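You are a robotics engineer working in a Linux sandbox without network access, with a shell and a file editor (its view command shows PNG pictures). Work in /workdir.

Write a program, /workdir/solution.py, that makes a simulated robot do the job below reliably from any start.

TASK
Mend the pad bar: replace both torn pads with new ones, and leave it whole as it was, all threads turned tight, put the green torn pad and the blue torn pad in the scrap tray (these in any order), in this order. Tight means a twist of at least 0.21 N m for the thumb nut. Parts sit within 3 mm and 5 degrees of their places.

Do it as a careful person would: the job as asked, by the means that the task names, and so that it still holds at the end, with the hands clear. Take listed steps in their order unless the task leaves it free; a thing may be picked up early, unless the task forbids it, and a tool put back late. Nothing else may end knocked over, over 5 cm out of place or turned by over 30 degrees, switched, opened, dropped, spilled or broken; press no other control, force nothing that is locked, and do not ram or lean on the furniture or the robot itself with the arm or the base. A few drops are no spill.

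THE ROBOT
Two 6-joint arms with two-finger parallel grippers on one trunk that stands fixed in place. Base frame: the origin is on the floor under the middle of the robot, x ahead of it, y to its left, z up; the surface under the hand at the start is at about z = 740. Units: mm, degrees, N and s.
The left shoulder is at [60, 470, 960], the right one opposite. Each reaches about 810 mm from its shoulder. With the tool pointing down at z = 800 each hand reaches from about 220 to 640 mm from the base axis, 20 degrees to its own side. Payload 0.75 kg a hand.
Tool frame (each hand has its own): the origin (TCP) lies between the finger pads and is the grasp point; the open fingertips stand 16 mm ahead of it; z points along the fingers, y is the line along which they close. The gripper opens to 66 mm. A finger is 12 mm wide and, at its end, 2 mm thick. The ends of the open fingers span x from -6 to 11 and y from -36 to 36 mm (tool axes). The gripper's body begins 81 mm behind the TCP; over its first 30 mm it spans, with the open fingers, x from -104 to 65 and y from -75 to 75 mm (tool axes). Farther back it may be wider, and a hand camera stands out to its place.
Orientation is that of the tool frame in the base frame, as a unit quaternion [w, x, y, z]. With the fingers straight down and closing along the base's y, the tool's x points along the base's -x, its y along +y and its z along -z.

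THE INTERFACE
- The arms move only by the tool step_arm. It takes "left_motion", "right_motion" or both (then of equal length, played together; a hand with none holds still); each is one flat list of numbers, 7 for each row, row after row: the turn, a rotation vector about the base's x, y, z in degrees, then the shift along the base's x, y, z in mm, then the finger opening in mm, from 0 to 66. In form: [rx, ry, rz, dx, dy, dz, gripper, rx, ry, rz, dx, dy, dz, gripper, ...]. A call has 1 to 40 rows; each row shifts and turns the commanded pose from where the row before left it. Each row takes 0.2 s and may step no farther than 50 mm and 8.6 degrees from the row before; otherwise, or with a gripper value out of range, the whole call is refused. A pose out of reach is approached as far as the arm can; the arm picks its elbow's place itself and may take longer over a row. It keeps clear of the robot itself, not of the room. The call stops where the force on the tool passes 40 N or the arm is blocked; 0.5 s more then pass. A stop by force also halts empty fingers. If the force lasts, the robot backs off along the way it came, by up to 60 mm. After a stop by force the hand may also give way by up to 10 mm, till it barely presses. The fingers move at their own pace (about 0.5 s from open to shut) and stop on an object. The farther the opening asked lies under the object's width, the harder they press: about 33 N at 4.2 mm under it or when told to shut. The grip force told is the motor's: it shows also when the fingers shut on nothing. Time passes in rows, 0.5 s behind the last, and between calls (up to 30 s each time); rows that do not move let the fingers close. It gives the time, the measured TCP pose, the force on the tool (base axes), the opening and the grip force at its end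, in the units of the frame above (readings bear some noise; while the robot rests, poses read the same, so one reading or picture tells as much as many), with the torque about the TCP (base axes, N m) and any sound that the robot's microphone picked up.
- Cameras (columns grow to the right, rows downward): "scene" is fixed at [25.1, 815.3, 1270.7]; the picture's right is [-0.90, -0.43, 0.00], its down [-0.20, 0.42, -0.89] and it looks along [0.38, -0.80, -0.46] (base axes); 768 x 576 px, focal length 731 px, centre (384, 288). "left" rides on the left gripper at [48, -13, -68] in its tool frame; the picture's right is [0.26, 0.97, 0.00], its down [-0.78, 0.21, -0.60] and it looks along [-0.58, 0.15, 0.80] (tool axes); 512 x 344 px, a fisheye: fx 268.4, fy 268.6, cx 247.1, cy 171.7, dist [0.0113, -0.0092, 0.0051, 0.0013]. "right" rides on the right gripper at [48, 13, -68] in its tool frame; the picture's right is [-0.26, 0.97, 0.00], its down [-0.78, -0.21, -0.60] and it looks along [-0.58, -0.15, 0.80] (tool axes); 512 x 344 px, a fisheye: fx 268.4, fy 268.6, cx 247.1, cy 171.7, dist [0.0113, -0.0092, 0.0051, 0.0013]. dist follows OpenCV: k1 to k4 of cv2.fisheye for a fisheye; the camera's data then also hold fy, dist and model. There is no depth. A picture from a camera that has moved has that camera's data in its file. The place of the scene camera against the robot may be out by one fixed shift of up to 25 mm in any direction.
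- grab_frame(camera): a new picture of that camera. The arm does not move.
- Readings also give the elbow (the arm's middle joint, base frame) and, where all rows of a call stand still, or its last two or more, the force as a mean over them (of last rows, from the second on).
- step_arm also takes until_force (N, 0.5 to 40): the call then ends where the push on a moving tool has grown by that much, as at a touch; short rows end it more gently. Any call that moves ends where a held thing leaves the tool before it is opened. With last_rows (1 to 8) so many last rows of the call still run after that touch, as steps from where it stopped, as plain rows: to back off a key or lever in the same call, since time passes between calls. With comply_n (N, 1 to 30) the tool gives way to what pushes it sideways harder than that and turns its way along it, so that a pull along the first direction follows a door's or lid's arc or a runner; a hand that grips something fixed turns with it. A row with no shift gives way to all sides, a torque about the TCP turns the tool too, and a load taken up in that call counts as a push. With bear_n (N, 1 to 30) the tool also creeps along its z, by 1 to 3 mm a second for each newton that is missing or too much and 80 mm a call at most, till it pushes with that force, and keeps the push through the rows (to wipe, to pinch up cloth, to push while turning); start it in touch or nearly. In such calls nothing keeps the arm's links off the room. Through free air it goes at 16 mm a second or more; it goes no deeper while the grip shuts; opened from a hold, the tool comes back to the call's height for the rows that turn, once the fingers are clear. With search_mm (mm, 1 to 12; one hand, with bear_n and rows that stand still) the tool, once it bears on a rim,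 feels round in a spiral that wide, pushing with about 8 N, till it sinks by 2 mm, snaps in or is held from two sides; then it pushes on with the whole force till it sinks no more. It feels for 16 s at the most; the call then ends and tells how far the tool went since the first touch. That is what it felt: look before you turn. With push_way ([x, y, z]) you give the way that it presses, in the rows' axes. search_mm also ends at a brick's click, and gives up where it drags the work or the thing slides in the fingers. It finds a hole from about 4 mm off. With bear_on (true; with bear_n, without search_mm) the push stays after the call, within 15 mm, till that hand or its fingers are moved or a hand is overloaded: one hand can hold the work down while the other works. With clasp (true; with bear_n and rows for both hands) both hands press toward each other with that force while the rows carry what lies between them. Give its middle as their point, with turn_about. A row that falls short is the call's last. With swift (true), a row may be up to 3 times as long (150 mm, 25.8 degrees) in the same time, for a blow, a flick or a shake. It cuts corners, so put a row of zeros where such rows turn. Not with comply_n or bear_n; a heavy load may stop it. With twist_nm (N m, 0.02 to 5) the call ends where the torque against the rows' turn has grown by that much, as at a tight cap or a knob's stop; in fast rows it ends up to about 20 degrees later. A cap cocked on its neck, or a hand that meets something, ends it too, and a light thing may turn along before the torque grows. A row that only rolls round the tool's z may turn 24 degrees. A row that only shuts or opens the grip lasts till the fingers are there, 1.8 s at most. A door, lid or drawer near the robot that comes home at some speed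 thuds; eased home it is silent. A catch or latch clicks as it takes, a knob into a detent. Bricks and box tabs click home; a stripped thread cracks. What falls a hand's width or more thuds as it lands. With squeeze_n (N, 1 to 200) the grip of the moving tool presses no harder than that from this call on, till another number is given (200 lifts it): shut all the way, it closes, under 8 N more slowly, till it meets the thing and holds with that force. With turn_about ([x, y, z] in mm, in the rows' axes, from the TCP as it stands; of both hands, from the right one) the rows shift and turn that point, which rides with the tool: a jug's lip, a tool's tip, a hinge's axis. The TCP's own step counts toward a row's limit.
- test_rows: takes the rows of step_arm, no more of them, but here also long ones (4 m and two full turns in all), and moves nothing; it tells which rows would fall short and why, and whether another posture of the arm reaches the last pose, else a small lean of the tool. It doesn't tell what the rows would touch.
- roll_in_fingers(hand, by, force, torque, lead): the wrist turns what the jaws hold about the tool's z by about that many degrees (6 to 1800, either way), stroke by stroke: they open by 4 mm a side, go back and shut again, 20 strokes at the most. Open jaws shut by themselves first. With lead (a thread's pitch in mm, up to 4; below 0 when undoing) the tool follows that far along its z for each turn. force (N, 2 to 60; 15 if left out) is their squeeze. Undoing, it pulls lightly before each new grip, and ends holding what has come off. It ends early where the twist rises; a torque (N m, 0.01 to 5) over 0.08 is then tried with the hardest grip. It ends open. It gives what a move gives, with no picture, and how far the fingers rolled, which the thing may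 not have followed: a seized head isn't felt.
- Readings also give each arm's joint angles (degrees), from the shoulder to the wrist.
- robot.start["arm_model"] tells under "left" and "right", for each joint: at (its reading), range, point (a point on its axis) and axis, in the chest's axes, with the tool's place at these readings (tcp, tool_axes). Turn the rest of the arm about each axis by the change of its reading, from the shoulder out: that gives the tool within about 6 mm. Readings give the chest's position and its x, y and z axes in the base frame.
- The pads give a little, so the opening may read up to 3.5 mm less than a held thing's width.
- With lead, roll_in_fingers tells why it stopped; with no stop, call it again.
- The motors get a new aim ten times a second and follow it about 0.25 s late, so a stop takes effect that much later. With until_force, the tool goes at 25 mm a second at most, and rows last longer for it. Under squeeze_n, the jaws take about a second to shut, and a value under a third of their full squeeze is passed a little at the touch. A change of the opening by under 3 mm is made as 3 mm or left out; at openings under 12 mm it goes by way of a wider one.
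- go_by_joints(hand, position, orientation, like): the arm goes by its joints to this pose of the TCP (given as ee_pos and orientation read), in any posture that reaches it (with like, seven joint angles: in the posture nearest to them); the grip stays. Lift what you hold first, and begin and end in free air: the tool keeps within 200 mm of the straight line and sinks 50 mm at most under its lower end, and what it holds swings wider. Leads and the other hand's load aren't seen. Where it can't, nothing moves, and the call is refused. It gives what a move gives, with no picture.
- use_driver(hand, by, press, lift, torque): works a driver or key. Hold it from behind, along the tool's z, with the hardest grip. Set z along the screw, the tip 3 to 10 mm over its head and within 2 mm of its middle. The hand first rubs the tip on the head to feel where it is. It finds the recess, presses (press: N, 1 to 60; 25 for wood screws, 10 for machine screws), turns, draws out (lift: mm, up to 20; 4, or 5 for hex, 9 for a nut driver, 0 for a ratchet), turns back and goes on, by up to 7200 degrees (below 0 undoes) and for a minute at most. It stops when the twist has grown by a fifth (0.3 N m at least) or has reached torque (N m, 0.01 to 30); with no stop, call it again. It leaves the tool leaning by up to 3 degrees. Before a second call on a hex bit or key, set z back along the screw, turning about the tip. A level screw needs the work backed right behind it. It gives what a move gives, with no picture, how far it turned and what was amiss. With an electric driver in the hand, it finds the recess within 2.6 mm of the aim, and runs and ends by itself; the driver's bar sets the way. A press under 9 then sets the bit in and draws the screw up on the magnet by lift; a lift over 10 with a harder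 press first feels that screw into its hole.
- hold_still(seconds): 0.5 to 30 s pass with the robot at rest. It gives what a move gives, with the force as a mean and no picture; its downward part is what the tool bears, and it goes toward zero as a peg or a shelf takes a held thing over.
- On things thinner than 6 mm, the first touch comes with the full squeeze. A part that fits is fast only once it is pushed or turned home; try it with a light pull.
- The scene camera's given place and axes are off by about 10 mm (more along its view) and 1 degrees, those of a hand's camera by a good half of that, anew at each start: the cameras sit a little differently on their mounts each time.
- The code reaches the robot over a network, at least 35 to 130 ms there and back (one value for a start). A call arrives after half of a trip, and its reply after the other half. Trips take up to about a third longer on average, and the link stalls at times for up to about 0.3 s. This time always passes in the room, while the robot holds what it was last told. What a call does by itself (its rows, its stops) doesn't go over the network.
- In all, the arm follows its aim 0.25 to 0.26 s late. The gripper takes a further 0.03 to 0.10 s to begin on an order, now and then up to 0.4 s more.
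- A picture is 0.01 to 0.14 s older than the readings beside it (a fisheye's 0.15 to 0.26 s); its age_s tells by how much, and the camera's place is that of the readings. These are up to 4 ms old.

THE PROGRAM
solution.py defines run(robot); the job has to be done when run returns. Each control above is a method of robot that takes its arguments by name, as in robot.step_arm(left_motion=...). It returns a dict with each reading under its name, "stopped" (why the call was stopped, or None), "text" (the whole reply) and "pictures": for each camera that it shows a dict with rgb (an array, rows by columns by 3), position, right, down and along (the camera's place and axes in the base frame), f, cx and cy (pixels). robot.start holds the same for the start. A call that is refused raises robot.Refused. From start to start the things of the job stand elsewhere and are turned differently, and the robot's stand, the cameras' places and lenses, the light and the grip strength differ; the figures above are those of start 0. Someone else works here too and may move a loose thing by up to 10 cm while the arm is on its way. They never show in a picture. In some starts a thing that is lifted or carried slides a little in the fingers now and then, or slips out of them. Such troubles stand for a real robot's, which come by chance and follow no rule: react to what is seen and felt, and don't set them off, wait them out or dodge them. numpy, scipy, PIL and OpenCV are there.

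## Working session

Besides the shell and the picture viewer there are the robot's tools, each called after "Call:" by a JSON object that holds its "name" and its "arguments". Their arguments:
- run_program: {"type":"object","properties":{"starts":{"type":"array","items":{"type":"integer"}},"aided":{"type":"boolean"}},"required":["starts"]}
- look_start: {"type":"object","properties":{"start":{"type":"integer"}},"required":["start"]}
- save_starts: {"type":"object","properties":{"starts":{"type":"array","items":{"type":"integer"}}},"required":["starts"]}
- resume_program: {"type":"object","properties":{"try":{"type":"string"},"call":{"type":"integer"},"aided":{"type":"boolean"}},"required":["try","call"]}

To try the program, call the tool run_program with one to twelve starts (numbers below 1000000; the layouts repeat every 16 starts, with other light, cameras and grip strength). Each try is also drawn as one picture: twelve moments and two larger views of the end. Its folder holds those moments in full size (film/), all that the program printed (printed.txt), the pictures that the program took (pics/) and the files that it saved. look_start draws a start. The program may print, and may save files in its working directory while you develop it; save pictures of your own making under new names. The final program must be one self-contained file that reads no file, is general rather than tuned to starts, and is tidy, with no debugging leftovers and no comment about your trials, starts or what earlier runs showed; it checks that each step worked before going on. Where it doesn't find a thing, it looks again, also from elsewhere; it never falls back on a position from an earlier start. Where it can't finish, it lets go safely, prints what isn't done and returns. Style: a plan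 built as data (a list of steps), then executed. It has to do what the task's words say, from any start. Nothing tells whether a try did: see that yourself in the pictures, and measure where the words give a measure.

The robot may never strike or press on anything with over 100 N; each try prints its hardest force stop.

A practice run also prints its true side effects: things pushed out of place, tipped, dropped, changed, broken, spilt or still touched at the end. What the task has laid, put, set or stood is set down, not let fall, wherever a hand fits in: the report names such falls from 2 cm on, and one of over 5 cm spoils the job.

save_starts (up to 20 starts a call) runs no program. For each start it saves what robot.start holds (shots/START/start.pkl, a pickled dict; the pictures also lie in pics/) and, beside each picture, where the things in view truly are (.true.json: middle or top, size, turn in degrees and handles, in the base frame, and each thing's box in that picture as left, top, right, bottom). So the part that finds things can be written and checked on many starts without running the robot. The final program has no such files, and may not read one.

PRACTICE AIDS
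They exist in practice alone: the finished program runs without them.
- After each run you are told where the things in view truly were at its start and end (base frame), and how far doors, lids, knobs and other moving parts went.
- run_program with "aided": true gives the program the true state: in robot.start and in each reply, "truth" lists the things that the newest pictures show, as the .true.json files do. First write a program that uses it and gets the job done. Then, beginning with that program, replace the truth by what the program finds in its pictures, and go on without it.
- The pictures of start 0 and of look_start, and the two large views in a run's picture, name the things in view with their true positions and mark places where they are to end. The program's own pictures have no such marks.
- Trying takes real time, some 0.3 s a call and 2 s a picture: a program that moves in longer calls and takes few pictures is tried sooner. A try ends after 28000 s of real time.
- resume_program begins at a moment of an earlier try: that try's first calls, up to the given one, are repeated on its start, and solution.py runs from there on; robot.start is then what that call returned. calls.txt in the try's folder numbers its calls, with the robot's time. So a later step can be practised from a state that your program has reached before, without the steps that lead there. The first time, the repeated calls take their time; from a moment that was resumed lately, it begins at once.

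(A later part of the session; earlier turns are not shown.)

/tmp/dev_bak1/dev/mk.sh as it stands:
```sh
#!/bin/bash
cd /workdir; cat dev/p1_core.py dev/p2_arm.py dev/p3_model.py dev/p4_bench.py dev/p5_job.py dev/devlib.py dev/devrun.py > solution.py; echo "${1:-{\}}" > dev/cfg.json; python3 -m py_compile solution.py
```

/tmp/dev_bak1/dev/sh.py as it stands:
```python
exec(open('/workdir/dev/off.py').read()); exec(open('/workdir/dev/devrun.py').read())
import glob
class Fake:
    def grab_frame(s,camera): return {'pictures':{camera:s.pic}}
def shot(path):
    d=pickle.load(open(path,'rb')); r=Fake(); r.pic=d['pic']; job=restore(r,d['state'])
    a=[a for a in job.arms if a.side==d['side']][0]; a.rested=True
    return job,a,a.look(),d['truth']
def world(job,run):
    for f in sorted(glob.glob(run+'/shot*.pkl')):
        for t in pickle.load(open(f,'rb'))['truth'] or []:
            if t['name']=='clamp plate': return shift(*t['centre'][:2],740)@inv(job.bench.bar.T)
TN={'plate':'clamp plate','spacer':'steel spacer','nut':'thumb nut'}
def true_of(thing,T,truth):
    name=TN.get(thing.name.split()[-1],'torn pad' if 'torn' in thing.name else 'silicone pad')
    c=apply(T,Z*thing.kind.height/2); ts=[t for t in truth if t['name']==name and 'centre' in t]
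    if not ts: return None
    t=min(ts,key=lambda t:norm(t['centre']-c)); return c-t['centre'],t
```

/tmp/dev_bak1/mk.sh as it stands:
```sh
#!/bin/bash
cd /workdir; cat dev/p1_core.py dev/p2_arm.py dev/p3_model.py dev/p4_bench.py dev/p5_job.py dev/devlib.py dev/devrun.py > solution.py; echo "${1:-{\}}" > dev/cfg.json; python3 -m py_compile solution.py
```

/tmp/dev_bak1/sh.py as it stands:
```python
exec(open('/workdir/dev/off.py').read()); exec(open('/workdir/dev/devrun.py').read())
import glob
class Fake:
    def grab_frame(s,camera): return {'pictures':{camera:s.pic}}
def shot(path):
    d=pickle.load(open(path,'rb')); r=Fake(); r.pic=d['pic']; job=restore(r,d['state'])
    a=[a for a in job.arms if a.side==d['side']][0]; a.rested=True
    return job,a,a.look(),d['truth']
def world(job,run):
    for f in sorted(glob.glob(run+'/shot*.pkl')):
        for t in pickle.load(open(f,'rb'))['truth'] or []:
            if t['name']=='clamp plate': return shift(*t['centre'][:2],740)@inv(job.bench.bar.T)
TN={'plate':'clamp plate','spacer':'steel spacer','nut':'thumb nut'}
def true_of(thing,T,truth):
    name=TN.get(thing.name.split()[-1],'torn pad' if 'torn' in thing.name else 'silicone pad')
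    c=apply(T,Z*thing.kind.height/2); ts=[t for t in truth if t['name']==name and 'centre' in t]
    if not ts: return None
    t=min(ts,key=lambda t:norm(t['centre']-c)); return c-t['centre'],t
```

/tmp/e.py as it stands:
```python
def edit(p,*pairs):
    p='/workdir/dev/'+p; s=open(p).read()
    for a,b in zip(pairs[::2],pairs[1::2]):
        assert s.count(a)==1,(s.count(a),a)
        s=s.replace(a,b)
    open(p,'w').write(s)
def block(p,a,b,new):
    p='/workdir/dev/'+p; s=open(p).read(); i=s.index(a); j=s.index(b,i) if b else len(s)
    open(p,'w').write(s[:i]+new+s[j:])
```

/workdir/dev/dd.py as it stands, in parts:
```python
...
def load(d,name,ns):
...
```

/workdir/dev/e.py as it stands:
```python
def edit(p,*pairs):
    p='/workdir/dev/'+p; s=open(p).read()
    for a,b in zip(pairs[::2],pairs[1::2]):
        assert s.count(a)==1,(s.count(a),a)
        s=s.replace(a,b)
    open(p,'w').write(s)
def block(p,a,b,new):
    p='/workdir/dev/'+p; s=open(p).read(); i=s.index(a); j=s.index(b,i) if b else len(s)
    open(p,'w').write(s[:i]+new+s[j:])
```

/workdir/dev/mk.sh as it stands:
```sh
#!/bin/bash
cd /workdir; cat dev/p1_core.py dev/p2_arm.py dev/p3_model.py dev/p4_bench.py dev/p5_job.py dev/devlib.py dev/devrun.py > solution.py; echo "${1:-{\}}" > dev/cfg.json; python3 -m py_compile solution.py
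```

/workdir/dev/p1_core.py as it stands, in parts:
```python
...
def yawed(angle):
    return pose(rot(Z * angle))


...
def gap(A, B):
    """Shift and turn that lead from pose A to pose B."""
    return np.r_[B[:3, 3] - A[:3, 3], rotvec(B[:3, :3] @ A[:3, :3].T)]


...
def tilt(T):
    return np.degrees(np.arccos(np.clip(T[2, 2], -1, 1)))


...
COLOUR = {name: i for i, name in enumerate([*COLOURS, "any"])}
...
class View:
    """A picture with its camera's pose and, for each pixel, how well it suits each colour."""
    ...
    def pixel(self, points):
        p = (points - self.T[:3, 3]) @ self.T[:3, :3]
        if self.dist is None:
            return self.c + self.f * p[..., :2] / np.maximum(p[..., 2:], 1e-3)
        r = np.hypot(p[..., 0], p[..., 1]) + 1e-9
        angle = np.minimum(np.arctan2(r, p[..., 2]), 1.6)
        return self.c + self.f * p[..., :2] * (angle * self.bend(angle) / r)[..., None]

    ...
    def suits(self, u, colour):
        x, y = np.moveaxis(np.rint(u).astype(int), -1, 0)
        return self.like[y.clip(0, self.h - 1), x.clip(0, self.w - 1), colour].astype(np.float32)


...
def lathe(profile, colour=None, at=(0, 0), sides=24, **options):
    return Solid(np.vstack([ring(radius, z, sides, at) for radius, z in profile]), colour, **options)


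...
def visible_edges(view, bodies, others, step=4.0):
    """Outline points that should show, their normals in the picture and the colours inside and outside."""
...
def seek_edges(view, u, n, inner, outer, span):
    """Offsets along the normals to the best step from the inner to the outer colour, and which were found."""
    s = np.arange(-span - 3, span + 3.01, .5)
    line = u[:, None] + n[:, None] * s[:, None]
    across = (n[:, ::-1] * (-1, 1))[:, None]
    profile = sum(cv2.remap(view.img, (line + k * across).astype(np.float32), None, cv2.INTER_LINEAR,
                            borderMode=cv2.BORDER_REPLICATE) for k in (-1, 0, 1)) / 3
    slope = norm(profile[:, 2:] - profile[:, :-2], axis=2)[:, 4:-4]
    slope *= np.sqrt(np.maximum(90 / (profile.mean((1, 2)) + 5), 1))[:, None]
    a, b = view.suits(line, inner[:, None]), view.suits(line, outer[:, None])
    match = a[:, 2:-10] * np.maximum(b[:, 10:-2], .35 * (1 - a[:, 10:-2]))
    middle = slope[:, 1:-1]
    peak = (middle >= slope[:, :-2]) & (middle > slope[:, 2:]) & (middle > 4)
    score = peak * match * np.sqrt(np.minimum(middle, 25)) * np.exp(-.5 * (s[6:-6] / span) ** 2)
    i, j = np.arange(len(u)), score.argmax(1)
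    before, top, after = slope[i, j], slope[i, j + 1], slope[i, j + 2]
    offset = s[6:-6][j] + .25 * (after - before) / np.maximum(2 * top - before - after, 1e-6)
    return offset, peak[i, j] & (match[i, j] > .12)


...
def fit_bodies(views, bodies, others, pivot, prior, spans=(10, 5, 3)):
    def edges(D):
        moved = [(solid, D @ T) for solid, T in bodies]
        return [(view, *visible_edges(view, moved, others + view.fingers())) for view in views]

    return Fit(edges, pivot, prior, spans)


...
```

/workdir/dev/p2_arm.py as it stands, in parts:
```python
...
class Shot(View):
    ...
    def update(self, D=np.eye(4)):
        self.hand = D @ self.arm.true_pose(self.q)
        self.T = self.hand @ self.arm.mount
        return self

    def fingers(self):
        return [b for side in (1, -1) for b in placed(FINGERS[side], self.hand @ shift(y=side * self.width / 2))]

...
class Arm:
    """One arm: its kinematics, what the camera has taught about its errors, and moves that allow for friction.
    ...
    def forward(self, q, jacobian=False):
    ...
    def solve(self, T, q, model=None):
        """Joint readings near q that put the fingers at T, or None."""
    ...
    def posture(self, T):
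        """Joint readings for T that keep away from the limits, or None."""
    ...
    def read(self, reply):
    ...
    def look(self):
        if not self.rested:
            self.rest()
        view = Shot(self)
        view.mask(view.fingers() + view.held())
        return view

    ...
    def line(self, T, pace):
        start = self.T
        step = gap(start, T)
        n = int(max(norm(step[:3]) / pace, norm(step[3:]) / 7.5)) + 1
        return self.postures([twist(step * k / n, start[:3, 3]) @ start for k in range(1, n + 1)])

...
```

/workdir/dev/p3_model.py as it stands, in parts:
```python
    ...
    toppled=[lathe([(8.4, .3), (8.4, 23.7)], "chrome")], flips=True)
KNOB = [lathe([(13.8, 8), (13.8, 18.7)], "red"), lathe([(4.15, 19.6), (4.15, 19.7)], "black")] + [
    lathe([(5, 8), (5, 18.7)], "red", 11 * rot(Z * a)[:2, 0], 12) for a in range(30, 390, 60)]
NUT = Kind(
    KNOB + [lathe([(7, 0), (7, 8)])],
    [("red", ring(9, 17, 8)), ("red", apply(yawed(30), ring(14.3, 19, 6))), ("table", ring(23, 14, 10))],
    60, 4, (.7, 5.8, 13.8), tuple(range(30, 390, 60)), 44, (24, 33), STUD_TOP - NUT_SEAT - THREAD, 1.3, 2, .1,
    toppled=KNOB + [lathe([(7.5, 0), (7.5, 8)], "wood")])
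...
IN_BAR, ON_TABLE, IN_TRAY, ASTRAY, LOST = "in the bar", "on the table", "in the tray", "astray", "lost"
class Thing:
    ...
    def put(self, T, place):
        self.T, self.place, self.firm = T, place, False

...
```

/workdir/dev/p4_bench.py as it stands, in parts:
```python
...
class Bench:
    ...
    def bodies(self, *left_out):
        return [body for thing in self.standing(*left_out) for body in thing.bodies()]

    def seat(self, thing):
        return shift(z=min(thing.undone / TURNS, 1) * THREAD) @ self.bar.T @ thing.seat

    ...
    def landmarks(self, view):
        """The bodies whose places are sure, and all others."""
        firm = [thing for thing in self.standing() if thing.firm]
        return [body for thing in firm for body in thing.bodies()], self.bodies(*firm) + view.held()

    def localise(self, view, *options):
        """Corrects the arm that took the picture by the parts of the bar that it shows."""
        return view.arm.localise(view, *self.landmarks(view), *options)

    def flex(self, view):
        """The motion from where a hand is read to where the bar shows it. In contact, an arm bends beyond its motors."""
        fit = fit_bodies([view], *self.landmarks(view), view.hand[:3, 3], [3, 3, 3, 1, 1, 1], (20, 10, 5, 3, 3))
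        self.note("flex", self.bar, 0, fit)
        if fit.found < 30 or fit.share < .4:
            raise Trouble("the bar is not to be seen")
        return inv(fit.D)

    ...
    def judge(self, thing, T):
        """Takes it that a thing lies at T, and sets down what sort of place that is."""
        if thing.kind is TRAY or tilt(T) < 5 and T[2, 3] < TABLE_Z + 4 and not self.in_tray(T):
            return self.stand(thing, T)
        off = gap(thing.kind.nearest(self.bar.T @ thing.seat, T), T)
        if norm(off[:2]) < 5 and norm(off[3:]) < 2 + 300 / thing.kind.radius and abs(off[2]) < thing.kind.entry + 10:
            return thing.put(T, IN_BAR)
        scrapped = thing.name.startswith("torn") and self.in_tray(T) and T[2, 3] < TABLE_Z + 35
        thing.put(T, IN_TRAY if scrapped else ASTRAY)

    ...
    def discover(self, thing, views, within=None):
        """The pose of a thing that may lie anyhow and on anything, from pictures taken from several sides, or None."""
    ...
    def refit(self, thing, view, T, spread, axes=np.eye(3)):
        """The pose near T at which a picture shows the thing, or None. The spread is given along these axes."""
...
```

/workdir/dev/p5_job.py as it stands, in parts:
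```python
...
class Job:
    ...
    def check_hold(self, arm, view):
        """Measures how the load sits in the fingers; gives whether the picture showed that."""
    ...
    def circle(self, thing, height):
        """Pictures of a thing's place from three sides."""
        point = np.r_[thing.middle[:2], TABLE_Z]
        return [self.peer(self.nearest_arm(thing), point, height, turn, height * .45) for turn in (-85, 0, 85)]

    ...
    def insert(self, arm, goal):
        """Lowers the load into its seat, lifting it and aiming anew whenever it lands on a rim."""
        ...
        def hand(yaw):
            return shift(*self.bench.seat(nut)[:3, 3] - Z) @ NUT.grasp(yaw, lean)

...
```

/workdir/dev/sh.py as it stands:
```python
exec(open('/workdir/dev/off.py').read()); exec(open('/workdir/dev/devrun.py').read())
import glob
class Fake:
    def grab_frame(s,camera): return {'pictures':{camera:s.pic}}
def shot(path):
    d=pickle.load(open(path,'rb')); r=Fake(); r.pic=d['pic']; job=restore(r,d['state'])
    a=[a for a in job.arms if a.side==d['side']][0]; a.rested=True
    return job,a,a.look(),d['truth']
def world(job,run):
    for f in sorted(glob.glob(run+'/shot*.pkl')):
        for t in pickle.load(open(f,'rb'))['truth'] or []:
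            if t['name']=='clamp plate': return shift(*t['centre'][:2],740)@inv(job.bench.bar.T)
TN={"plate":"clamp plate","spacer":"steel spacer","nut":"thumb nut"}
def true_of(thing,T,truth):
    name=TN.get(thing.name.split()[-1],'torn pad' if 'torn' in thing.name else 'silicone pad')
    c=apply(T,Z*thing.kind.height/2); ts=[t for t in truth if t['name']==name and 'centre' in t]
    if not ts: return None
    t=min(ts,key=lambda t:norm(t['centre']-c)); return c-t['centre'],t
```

```bash
cd /workdir; grep -h "refit .* nut" runs/050_start117/log.txt | cut -c1-110; grep -B8 TROUBLE runs/050_start117/log.txt | cut -c1-170; cat runs/049_start117/pics/882_right.json; for r in 124 125 126; do grep -h "refit .* nut" runs/050_start$r/log.txt | awk '{printf "%s/%s ",$7,$8}'; echo; done
```

```text
  87   144     refit left nut 0.00 49 0.60 [-0.08  0.01 -0.26  0.03  0.06 14.88]
 124   222     refit left nut 0.00 58 0.67 [ 0.04 -0.49  0.33  0.93  1.04 10.13]
 127   224     refit left nut 0.00 64 0.72 [-0.09  0.11 -0.15  0.79  0.09 15.24]
 130   231     refit left nut 0.00 57 0.66 [ -0.13   0.16  -0.22  -0.08  -0.02 -14.71]
 163   286     refit right nut 0.00 48 0.70 [ 0.16 -0.15 -0.4   0.25  0.25 14.62]
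 207   379     refit right nut 0.00 45 0.63 [-0.31  0.19  0.85 -0.02 -0.13 -7.71]
 210   382     refit right nut 0.00 44 0.63 [  0.03   0.01   0.08  -0.05  -0.27 -14.78]
 213   387     refit right nut 0.00 47 0.63 [ -0.39  -0.    -0.31  -0.19  -0.3  -15.19]
 524   852     refit right nut 0.00 55 0.69 [ 0.31  0.13  0.49 -0.66 -0.47  0.54]
 527   857     refit right nut 0.00 61 0.76 [ 0.19  0.18  0.42  0.56 -1.23 15.12]
 534   868     refit right nut 0.00 56 0.68 [ 0.24  0.1   0.38  1.36 -1.27  0.38]
 539   873     refit right nut 0.00 44 0.66 [ 0.5   0.45 -0.94  0.36  0.07 -0.11]
 542   880     refit right nut 0.00 42 0.57 [ -0.18  -0.34  -0.14   0.2   -0.04 -14.15]
 646   985     refit right nut 0.00 48 0.71 [ 0.22  0.02 -0.5   0.17  0.49 -4.18]
 659  1007     refit left nut 0.00 60 0.69 [ 1.74  0.22 -0.41  0.06 -0.29 -0.71]
 662  1016     refit left nut 0.00 59 0.70 [ 1.45 -0.59 -0.45 -0.29 -0.84 -0.81]
 669  1027     refit left nut 0.00 56 0.62 [ 1.39 -0.56 -0.32 -0.08 -0.22 13.75]
 674  1032     refit left nut 0.00 47 0.64 [ 0.04  0.51 -0.85 -0.6   0.15  0.54]
 677  1039     refit left nut 0.00 49 0.66 [ -0.72  -0.14  -1.21   0.05   0.31 -14.68]
 827  1189     refit left nut 0.00 55 0.74 [-0.2   0.19 -1.54 -0.38  0.45 18.95]
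 833  1207     refit right nut 0.00 42 0.55 [  0.24   0.05  -0.8    0.14   0.13 -14.35]
 881  1258     refit right nut 0.00 30 0.45 [ 0.27  0.11 -1.    0.35 -0.13 18.64]
 886  1275     refit left nut 0.00 50 0.68 [ -0.58  -0.05  -1.26   0.32   0.41 -13.86]
 897  1289     refit left nut 0.00 59 0.80 [-0.81  0.14 -1.33  0.13 -0.12 19.48]
 428   725     localise left 121 0.76 [ 0.59 -1.03  0.2   0.38  0.48  0.04]
 432   730     refit left spacer 0.00 37 0.67 [ 0.18 -0.76  0.77  1.19  0.61  0.05]
 432   730 hold left spacer [-0.53 -0.2  -0.77 -0.05  1.34 -0.04]
 432   730     flex bar 0.00 72 0.48 [ 0.2  -0.82  1.14  0.3   0.49  0.41]
 432   730 insert left spacer [-0.36 -0.35 39.74] [-0.32  1.04 28.1 ] [-0.47  1.66 26.63  0.58 -0.49 -0.74]
 435   733     refit left spacer 0.00 19 0.53 [ 0.23 -0.59  0.86  1.08  0.14  0.18]
 435   733 hold left spacer [-0.46 -0.01 -0.86 -0.42  1.01 -0.16]
 435   733     flex bar 0.00 59 0.37 [-0.26 -1.3   0.85  0.58 -0.43  0.65]
 435   733 TROUBLE the bar is not to be seen
{"position": [479.5, -67.8, 951.0], "right": [-0.5501, -0.8351, -0.0056], "down": [-0.669, 0.4367, 0.6014], "along": [-0.4998, 0.3345, -0.799], "f": 268.4, "cx": 247.1, "cy": 171.7, "fy": 268.6, "dist": [0.0113, -0.0092, 0.0051, 0.0013], "model": "fisheye", "age_s": 0.169}60/0.75 50/0.62 53/0.66 58/0.71 59/0.74 55/0.71 56/0.70 51/0.62 59/0.66 51/0.60 52/0.59 58/0.72 53/0.69 50/0.67 63/0.69 60/0.70 55/0.62 59/0.78 57/0.71 55/0.69 56/0.66 48/0.64 59/0.74 57/0.73 
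57/0.67 53/0.64 57/0.63 60/0.65 51/0.64 51/0.64 51/0.64 56/0.63 61/0.71 60/0.71 51/0.65 55/0.67 54/0.65 50/0.69 54/0.68 47/0.63 61/0.66 59/0.64 57/0.61 51/0.63 54/0.64 53/0.69 57/0.70 51/0.67 56/0.69 57/0.72 
49/0.64 46/0.66 47/0.66 51/0.69 54/0.68 47/0.63 49/0.63 53/0.65 62/0.74 62/0.79 64/0.75 48/0.67 59/0.77 51/0.75 53/0.67 53/0.69 52/0.65 51/0.70 50/0.65 45/0.64 55/0.72 36/0.54 46/0.62 51/0.71 51/0.71 48/0.70 
```

```bash
cd /workdir; cat > dev/mm.py <<'EOF'
exec(open('/workdir/dev/sh.py').read())
Arm.note=lambda *a:None
def marks(v,bodies,others,k):
    im=cv2.resize(np.ascontiguousarray(v.rgb[...,::-1]),None,fx=k,fy=k,interpolation=cv2.INTER_CUBIC); im=(255*(im/255.)**.7).astype(np.uint8)
    p,n,i,o=visible_edges(v,bodies,others+v.fingers()); u=v.pixel(p); off,ok=seek_edges(v,u,n,i,o,3)
    for uu,nn,f,g in zip(u,n,off,ok):
        c=(0,255,0) if g and abs(f)<1.2 else (0,255,255) if g else (255,0,255)
        cv2.circle(im,tuple(np.rint((uu+.5)*k-.5).astype(int)),2,c,-1)
        if g: cv2.line(im,tuple(np.rint((uu+.5)*k-.5).astype(int)),tuple(np.rint((uu+nn*f+.5)*k-.5).astype(int)),c,1)
    return im
if __name__=='__main__' and len(sys.argv)>1:
  ims=[]
  for arg in sys.argv[1:]:
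    run,n,name=arg.split(':'); job,a,v,tr=shot(f'/workdir/runs/{run}/shot{int(n):04d}.pkl'); b=job.bench
    if name=='bar':
        if a.load: job.check_hold(a,v)
        fit=fit_bodies([v],*b.landmarks(v),v.hand[:3,3],[3,3,3,1,1,1],(20,10,5,3,3)); L,O=b.landmarks(v); print(fit.share,fit.found)
        ims.append(cv2.resize(marks(v,[(s,fit.D@T) for s,T in L],O,2),(896,602)))
    else:
        t=b.things[name]; b.localise(v); b.note=lambda w,t,s,f: print(f.share,f.found)
        T=b.refit(t,v,t.T,[1.5,1.5,3,2,2,10]); T=t.T if T is None else T
        im=marks(v,t.bodies(T),b.bodies(t),6); ims.append(cv2.getRectSubPix(im,(896,602),tuple(6*float(x) for x in v.pixel(t.middle))))
  ims+=[ims[0]*0]*(len(ims)%2); cv2.imwrite('/tmp/g.png',np.vstack([np.hstack(ims[i:i+2]) for i in range(0,len(ims),2)]))
EOF
python3 dev/mm.py "050_start117:881:right nut" "050_start117:833:right nut" 050_start117:435:bar 050_start117:432:bar
```

```text
0.45454545454545453 30
0.5526315789473685 42
0.37341772151898733 59
0.4768211920529801 72
```

View /tmp/g.png

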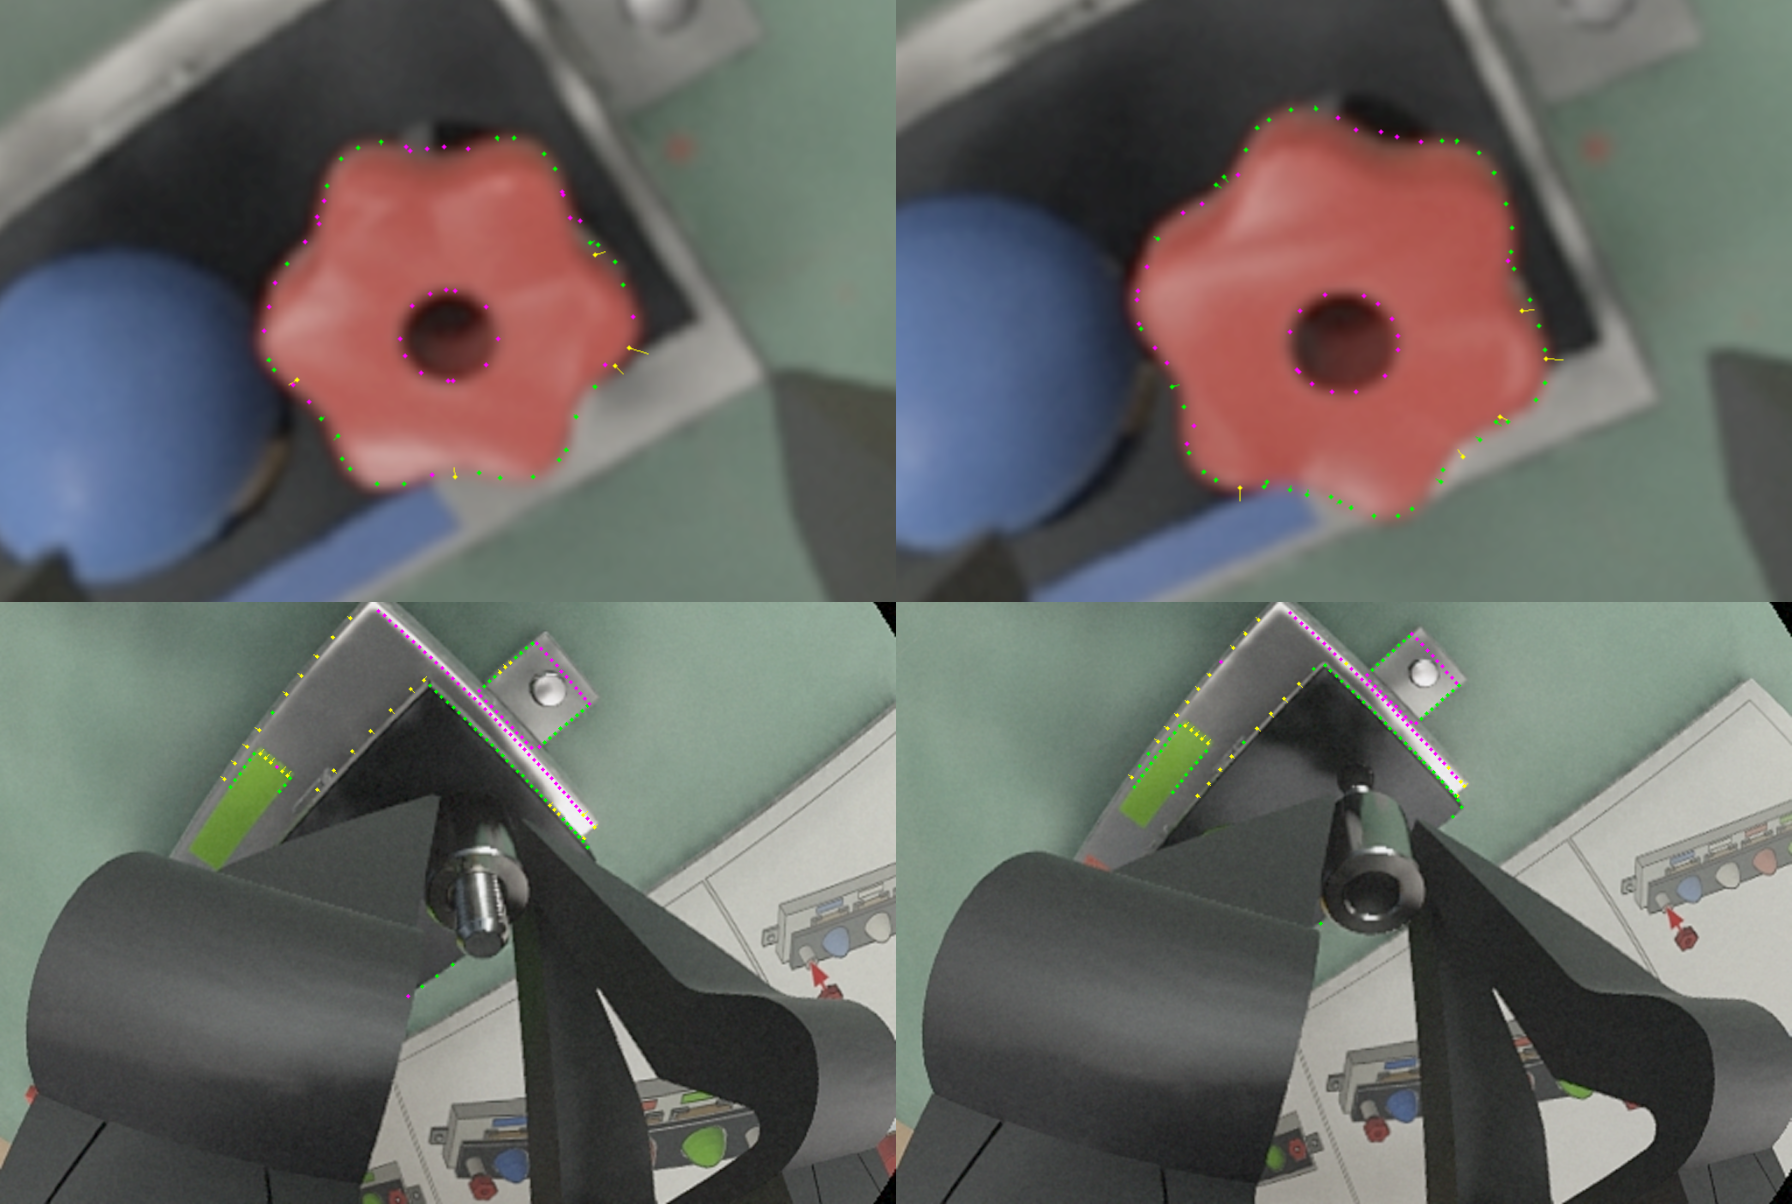

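```bash
cd /workdir; cat > dev/rp.py <<'EOF'
exec(open('/workdir/dev/mm.py').read().split("if __name__=='__main__' and len(sys.argv)>1:\n  ims")[0])
def replay(base,run,names,width=66):
    job,a,v,tr=shot(base); d=pickle.load(open(base,'rb')); M=inv(a.forward(a.q))@View(d['pic']).T; views=[]
    for n in names:
        pic=json.load(open(f'/workdir/runs/{run}/pics/{n}.json')); pic['rgb']=cv2.imread(f'/workdir/runs/{run}/pics/{n}.png')[...,::-1].copy()
        H=View(pic).T@inv(M); H[:3,:3]=Rotation.from_matrix(H[:3,:3]).as_matrix()
        q=a.posture(H); a.q=a.solve(H,q if q is not None else a.q,a.forward); a.width=width; a.robot.pic=pic; views.append(job.look(a))
    return job,a,views
if __name__=='__main__':
    job,a,views=replay('/workdir/runs/050_start117/shot0881.pkl','049_start117',[f'{n}_right' for n in (882,889,892,895,898,901,905)])
    b=job.bench; t=b.things['right nut']; b.note=lambda w,t,s,f: print(w,'%.0f'%s,f.found,'%.2f'%f.share,f.x)
    print(b.refit(t,views[0].update(),t.T,[1.5,1.5,3,2,2,10]) is not None)
    T=b.discover(t,views[1:4],150); print(gap(t.T,T)); t.put(T,ASTRAY); T=b.discover(t,views[4:],25); print(T[:3,3],tilt(T)); b.judge(t,T); print(t.place)
    v=views[0]; T=b.seat(t)@yawed(0); T=b.refit(t,v,T,[1.5,1.5,3,2,2,10])
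    if T is not None:
      p,n,i,o=visible_edges(v,t.bodies(T),b.bodies(t)+v.fingers()); u=v.pixel(p); off,ok=seek_edges(v,u,n,i,o,3)
      for uu,nn,ii,oo in zip(u[~ok],n[~ok],i[~ok],o[~ok]): print(list(COLOUR)[ii],list(COLOUR)[oo],[int(100*v.suits(uu+nn*s,ii)) for s in (-4,-3,-2,-1,0)],[int(100*v.suits(uu+nn*s,oo)) for s in (1,2,3,4)],v.img[tuple(np.rint(uu-2*nn).astype(int)[::-1])])
EOF
python3 dev/rp.py
```

```text
refit 0 30 0.49 [ 0.13  0.35 -0.93 -0.31  0.12  3.84]
True
  guess 0 17 0.22 [-2.09 -1.61 -0.39  0.03  0.04  1.53]
  guess 0 83 0.59 [-2.98  1.51  9.52  0.03 -0.11 15.26]
  guess 0 29 0.22 [-0.46  3.15  4.99  0.03 -0.03 -0.86]
  guess 0 84 0.59 [-0.81 -0.54  7.43  0.01 -0.    0.47]
  guess 180 27 0.19 [-1.7  -0.56  4.96 -0.02 -0.01  1.85]
  guess 180 65 0.46 [ -1.16   0.62   7.62   0.05  -0.05 -11.38]
  guess 180 56 0.40 [-0.46 -0.76  6.07 -0.02 -0.07  2.85]
  guess 34 34 0.25 [-0.47  1.51  5.68  1.75 -9.66 -3.43]
  guess 23 79 0.58 [-1.29  1.45  8.43 15.39  4.87 14.47]
  guess 24 78 0.57 [ -0.05   3.26   9.64  13.2  -10.72   8.61]
  guess 24 26 0.19 [-0.04  0.84  3.37  7.38 -5.06  0.76]
[ 0.21 -0.63 -0.88  0.01 -0.   19.38]
  guess 0 11 0.14 [ 1.39 -1.06  1.7  -0.03 -0.01  3.57]
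  guess 0 135 0.70 [3.01 0.23 2.93 0.16 0.5  7.67]
  guess 0 138 0.71 [-0.68  1.56  4.18 -0.03  0.55 -8.51]
  guess 0 134 0.69 [-2.07  0.62  0.61  0.21  0.43 10.38]
  guess 180 109 0.52 [-1.25  1.6   5.63 -0.03  0.14 11.94]
  guess 180 100 0.50 [ 2.83 -0.91  4.75  0.12  0.37 -3.55]
  guess 180 68 0.32 [-0.8  -0.51  4.69  0.07 -0.   -8.82]
  guess 23 129 0.67 [-1.88 -0.02  5.73  4.8  22.83  4.33]
  guess 24 121 0.60 [  2.25  -0.58   1.9  -11.49  15.78  10.24]
  guess 10 132 0.70 [ 2.81  1.27  2.21  7.75  8.87 12.72]
  guess 30 78 0.42 [-2.09  0.9   2.89 -0.42 14.76 12.09]
[436.89 -44.51 803.8 ] 0.5496253624879881
astray
refit 0 33 0.50 [ 0.05  0.32 -0.76 -0.04  0.2  13.89]
red black [79, 79, 79, 79, 79] [0, 44, 79, 79] [141.95  56.12  51.21]
red table [79, 79, 79, 79, 79] [0, 0, 0, 0] [109.23  51.21  43.11]
red black [79, 79, 79, 79, 79] [0, 0, 79, 79] [197.77  82.22  75.12]
red black [79, 79, 79, 79, 79] [0, 0, 0, 0] [211.02  88.64  81.85]
red table [79, 79, 79, 79, 79] [0, 0, 0, 0] [132.65  56.87  48.98]
red metal [79, 79, 79, 79, 79] [3, 76, 77, 74] [212.93 127.29 123.22]
black red [0, 0, 0, 0, 0] [79, 79, 79, 79] [55.65 14.01 11.84]
black red [0, 0, 0, 0, 0] [79, 79, 79, 79] [101.19  37.02  33.43]
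black red [0, 0, 0, 0, 0] [79, 79, 79, 79] [95.71 32.74 29.13]
black red [0, 0, 0, 0, 0] [79, 79, 79, 79] [63.61 16.7  13.62]
black red [0, 0, 0, 0, 0] [79, 79, 79, 79] [45.28 17.03 15.18]
black red [0, 0, 0, 0, 0] [79, 79, 79, 79] [100.07  36.24  32.53]
black red [0, 0, 0, 0, 0] [79, 79, 79, 79] [64.75 24.08 21.19]
black red [0, 0, 0, 0, 0] [79, 79, 79, 79] [64.09 22.08 20.1 ]
black red [0, 0, 0, 0, 0] [79, 79, 79, 79] [59.24 17.83 15.11]
black red [0, 0, 0, 0, 0] [79, 79, 79, 79] [59.02 15.83 12.77]
black red [0, 0, 0, 0, 0] [79, 79, 79, 79] [70.07 24.14 21.72]
black red [0, 0, 0, 0, 0] [79, 79, 79, 79] [88.48 27.87 24.29]
red black [79, 79, 79, 79, 79] [0, 6, 79, 79] [187.31  81.73  75.47]
red blue [79, 79, 79, 79, 79] [0, 0, 65, 79] [213.18 110.53 105.24]
red blue [79, 79, 79, 79, 79] [0, 0, 76, 78] [209.76  97.99  93.31]
red blue [79, 79, 79, 79, 79] [0, 0, 73, 79] [213.18 110.53 105.24]
red black [79, 79, 79, 79, 79] [0, 7, 79, 79] [195.84  88.5   83.28]
red black [79, 79, 79, 79, 79] [0, 4, 79, 79] [211.55 120.56 116.09]
red black [79, 79, 79, 79, 79] [0, 0, 79, 79] [230.75 140.54 136.63]
red black [79, 79, 79, 79, 79] [0, 0, 65, 79] [184.32  72.16  64.64]
red black [79, 79, 79, 79, 79] [0, 0, 79, 79] [184.69  69.2   62.41]
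red black [79, 79, 79, 79, 79] [0, 6, 79, 79] [178.04  67.62  60.94]
red black [79, 79, 79, 79, 79] [0, 4, 79, 79] [176.76  67.09  59.59]
red table [79, 79, 79, 79, 79] [0, 0, 0, 0] [130.18  61.23  55.32]
```

```bash
cd /workdir; cat dev/ev.py; python3 dev/ev.py '050*' 3 > /tmp/a.txt; cat > /tmp/ed.py <<'EOF'
import sys; sys.path.insert(0,'/workdir/dev')
from e import *
edit('p1_core.py','''    match = a[:, 2:-10] * np.maximum(b[:, 10:-2], .35 * (1 - a[:, 10:-2]))
''','''    match = np.maximum(a[:, :-12], a[:, 2:-10]) * np.max([b[:, 10:-2], b[:, 12:], .35 * (1 - a[:, 12:])], 0)
''')
edit('p3_model.py','lathe([(4.15, 19.6), (4.15, 19.7)], "black")','lathe([(4.15, 19.6), (4.15, 19.7)], "any")')
edit('p4_bench.py','''        if norm(off[:2]) < 5 and norm(off[3:]) < 2 + 300 / thing.kind.radius and abs(off[2]) < thing.kind.entry + 10:
''','''        turn = tilt(T) if thing.kind is NUT else norm(off[3:])
        if norm(off[:2]) < 5 and turn < 2 + 300 / thing.kind.radius and abs(off[2]) < thing.kind.entry + 10:
''','if fit.found < 30 or fit.share < .4:','if fit.found < 30 or fit.share < .3:')
EOF
python3 /tmp/ed.py;  python3 dev/ev.py '050*' 3 > /tmp/b.txt; cat /tmp/a.txt /tmp/b.txt; python3 dev/rp.py | head -32
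```

```text
# evaluates hold fits, localisation and flex on saved shots
exec(open('/workdir/dev/sh.py').read())
import collections
if len(sys.argv)>3: exec(open(sys.argv[3]).read())
res=collections.defaultdict(list)
fs=sorted(glob.glob('/workdir/runs/'+sys.argv[1]+'/shot*.pkl'))[::int(sys.argv[2])]
for f in fs:
    d=pickle.load(open(f,'rb'))
    if d['state']['step']==0: continue
    job,a,v,tr=shot(f); rec=[]
    job.bench.note=lambda w,t,s,fit: rec.append(fit)
    if a.load:
        job.check_hold(a,v); res[a.load.name.replace('left ','').replace('right ','')].append((rec[0].share,rec[0].found,f))
    if norm(a.p[:2]-job.bench.bar.T[:2,3])<170:
        fit=fit_bodies([v],*job.bench.landmarks(v),v.hand[:3,3],[3,3,3,1,1,1],(20,10,5,3,3)); res['bar'].append((fit.share,fit.found,f))
for k,r in sorted(res.items()):
    s=np.array([x[:2] for x in r]); print(f'{k:16s}',len(r),np.percentile(s[:,0],[0,5,20,50]),np.percentile(s[:,1],[0,5,50]),[x[2][-15:-4] for x in sorted(r)[:3]])
bar              81 [0.37 0.61 0.76 0.85] [ 38.  80. 195.] ['17/shot0435', '17/shot0478', '24/shot0400']
new blue pad     5 [0.91 0.91 0.92 0.95] [155.  155.4 175. ] ['17/shot0332', '17/shot0345', '25/shot0434']
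new green pad    7 [0.89 0.89 0.89 0.94] [150.  151.2 185. ] ['17/shot0379', '24/shot0347', '26/shot0361']
nut              17 [0.6  0.61 0.62 0.65] [46.  46.8 55. ] ['24/shot0456', '25/shot0856', '24/shot0618']
plate            13 [0.83 0.85 0.87 0.91] [317.  324.2 394. ] ['26/shot0249', '17/shot0261', '26/shot0390']
spacer           23 [0.51 0.54 0.63 0.67] [19.  20.4 42. ] ['17/shot0507', '17/shot0435', '26/shot0150']
torn blue pad    6 [0.68 0.75 0.96 0.97] [ 84.   93.5 134. ] ['17/shot0955', '25/shot1174', '24/shot0906']
torn green pad   7 [0.8  0.85 0.97 0.98] [103.  108.4 133. ] ['17/shot0908', '24/shot0269', '26/shot0276']
bar              81 [0.53 0.63 0.82 0.9 ] [ 45.  94. 202.] ['24/shot0400', '17/shot0435', '17/shot0478']
new blue pad     5 [0.91 0.91 0.93 0.95] [157.  157.2 176. ] ['17/shot0332', '17/shot0345', '25/shot0434']
new green pad    7 [0.9  0.9  0.91 0.97] [155.  155.6 186. ] ['24/shot0347', '26/shot0361', '17/shot0379']
nut              17 [0.84 0.85 0.87 0.89] [61.  65.8 75. ] ['25/shot0636', '17/shot0669', '17/shot0130']
plate            13 [0.83 0.86 0.9  0.94] [317.  324.2 413. ] ['26/shot0249', '24/shot0242', '17/shot0408']
spacer           23 [0.53 0.54 0.63 0.69] [20.  21.4 41. ] ['17/shot0435', '17/shot0507', '24/shot0400']
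torn blue pad    6 [0.79 0.83 0.95 0.96] [ 98.   104.25 133.5 ] ['17/shot0955', '24/shot0906', '25/shot0414']
torn green pad   7 [0.88 0.9  0.96 0.98] [118.  119.2 133. ] ['17/shot0908', '24/shot0853', '24/shot0269']
refit 0 59 0.95 [  0.11   0.3   -0.93  -0.04  -0.1  -10.98]
True
  guess 0 19 0.25 [-2.74  1.44  0.18 -0.04  0.01  4.12]
  guess 0 53 0.38 [-1.32  3.54  7.45 -0.06 -0.03  4.1 ]
  guess 0 119 0.84 [-2.77  1.58  9.48  0.   -0.14 12.84]
  guess 0 118 0.83 [ -0.47  -1.25   8.17   0.02  -0.06 -20.17]
  guess 180 33 0.24 [-0.57 -0.67  6.32  0.    0.01  8.44]
  guess 180 77 0.55 [ 0.43 -0.37  6.7  -0.08 -0.04 -0.54]
  guess 180 78 0.56 [ 0.24 -0.8   8.1  -0.03 -0.09 14.73]
  guess 30 100 0.78 [-0.83  3.3   7.45 23.41  2.39  8.54]
  guess 34 86 0.66 [-1.82  2.92  5.62 16.94 13.93 18.23]
  guess 31 107 0.80 [ -0.37   3.74   7.77  21.68 -13.92   5.18]
  guess 124 51 0.40 [-1.1   1.95 -0.73 19.04 -1.57  4.58]
[ 0.23 -0.66 -0.98 -0.   -0.14 19.03]
  guess 0 15 0.19 [ 0.84 -2.17  2.28  0.04 -0.02  7.16]
  guess 0 174 0.90 [2.78 0.7  2.59 0.11 0.28 5.03]
  guess 0 174 0.89 [-2.02  0.9   1.79  0.12  0.25 12.97]
  guess 0 174 0.90 [-0.2   1.53  3.51  0.04  0.29 -7.75]
  guess 180 114 0.55 [-1.59  1.93  5.68  0.18  0.12  6.84]
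  guess 180 110 0.53 [ -0.58  -0.65   6.1    0.21   0.21 -12.62]
  guess 180 51 0.25 [ 1.34  0.5   3.13 -0.11  0.03 -5.56]
  guess 36 82 0.45 [ 0.9   0.8   4.07  3.8  10.93  7.32]
  guess 20 91 0.50 [0.62 2.57 3.85 5.74 3.85 6.99]
  guess 19 173 0.88 [-4.49  2.09  2.59 13.35 13.95 14.07]
  guess 10 131 0.66 [ -0.46   2.41   5.45   9.33  -3.41 -14.54]
[436.89 -44.52 803.83] 0.30018857460951887
in the bar
refit 0 61 0.92 [ 0.09  0.31 -0.53 -0.06 -0.2  14.18]
red table [79, 79, 79, 79, 79] [0, 0, 0, 0] [109.23  51.21  43.11]
red table [79, 79, 79, 79, 79] [0, 0, 0, 0] [123.02  54.42  47.17]
red black [79, 79, 79, 79, 79] [0, 0, 7, 79] [209.79 102.92  97.61]
red black [79, 79, 79, 79, 79] [0, 4, 79, 79] [211.55 120.56 116.09]
```

```bash
cd /workdir; dev/mk.sh '{"slip":{"plate":[1,115]},"seed":1}'; grep -h " screw " runs/050_start12[45]/log.txt | awk '$4<300' | cut -c1-200 | tail -24
```

```text
 623   984 ===== 16 screw left nut
 752  1121 screw 290.00 29.10 [-1.41 -0.59 18.12] [0.13 0.13 0.07 0.08 0.21 0.12 0.07 0.18 0.27 0.07 0.24 0.19]
 768  1139 screw 78.00 29.10 [ 1.13 -0.92 19.07] [0.15 0.14 0.19 0.15 0.08 0.16 0.12 0.24 0.28 0.5  0.43 0.6 ]
 773  1144 ===== 17 screw right nut
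 812  1189 screw 221.50 29.90 [-0.78  0.16 19.6 ] [0.24 0.17 0.23 0.27 0.27 0.21 0.26 0.29 0.31 0.22 0.28 0.31]
 823  1201 screw 145.50 29.10 [ 2.12  0.78 20.09] [0.31 0.22 0.28 0.31 0.26 0.33 0.37 0.43 0.45 0.49 0.43 0.41]
 828  1206 ===== 18 screw left nut
 837  1222 screw 0 29.10 [ 0.21  1.   18.59] [0.   0.   0.   0.   0.   0.   0.   0.   0.   0.   0.67]
 861  1387 ===== 16 screw left nut
 991  1527 screw 282.06 29.10 [ 0.02 -0.26 21.05] [0.15 0.19 0.19 0.16 0.13 0.15 0.18 0.1  0.14 0.16 0.18 0.16]
1007  1544 screw 64.06 29.10 [ 0.11 -0.42 22.06] [0.14 0.14 0.17 0.14 0.18 0.18 0.15 0.26 0.44 0.45 0.49 0.68]
1012  1548 ===== 17 screw right nut
1071  1641 screw 280.71 29.80 [ 0.24  0.91 19.11] [0.08 0.1  0.19 0.16 0.14 0.18 0.12 0.12 0.23 0.16 0.2  0.21]
1077  1650 screw 220.71 29.80 [ 1.22  0.86 19.12] [0.16 0.14 0.18 0.12 0.12 0.23 0.16 0.2  0.21 0.1  0.18 0.24]
1083  1658 screw 160.71 29.40 [ 0.11  0.95 19.  ] [0.12 0.12 0.23 0.16 0.2  0.21 0.1  0.18 0.24 0.19 0.16 0.21]
1089  1667 screw 100.71 29.10 [-0.57  0.69 19.41] [0.16 0.2  0.21 0.1  0.18 0.24 0.19 0.16 0.21 0.21 0.22 0.4 ]
1093  1673 screw 80.71 29.10 [ 0.18  1.26 18.93] [0.2  0.21 0.1  0.18 0.24 0.19 0.16 0.21 0.21 0.22 0.4  0.65]
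1098  1678 ===== 18 screw left nut
1109  1700 screw 0 29.40 [ 0.4   2.09 18.86] [0.   0.   0.   0.   0.   0.   0.   0.   0.   0.   0.61]
```

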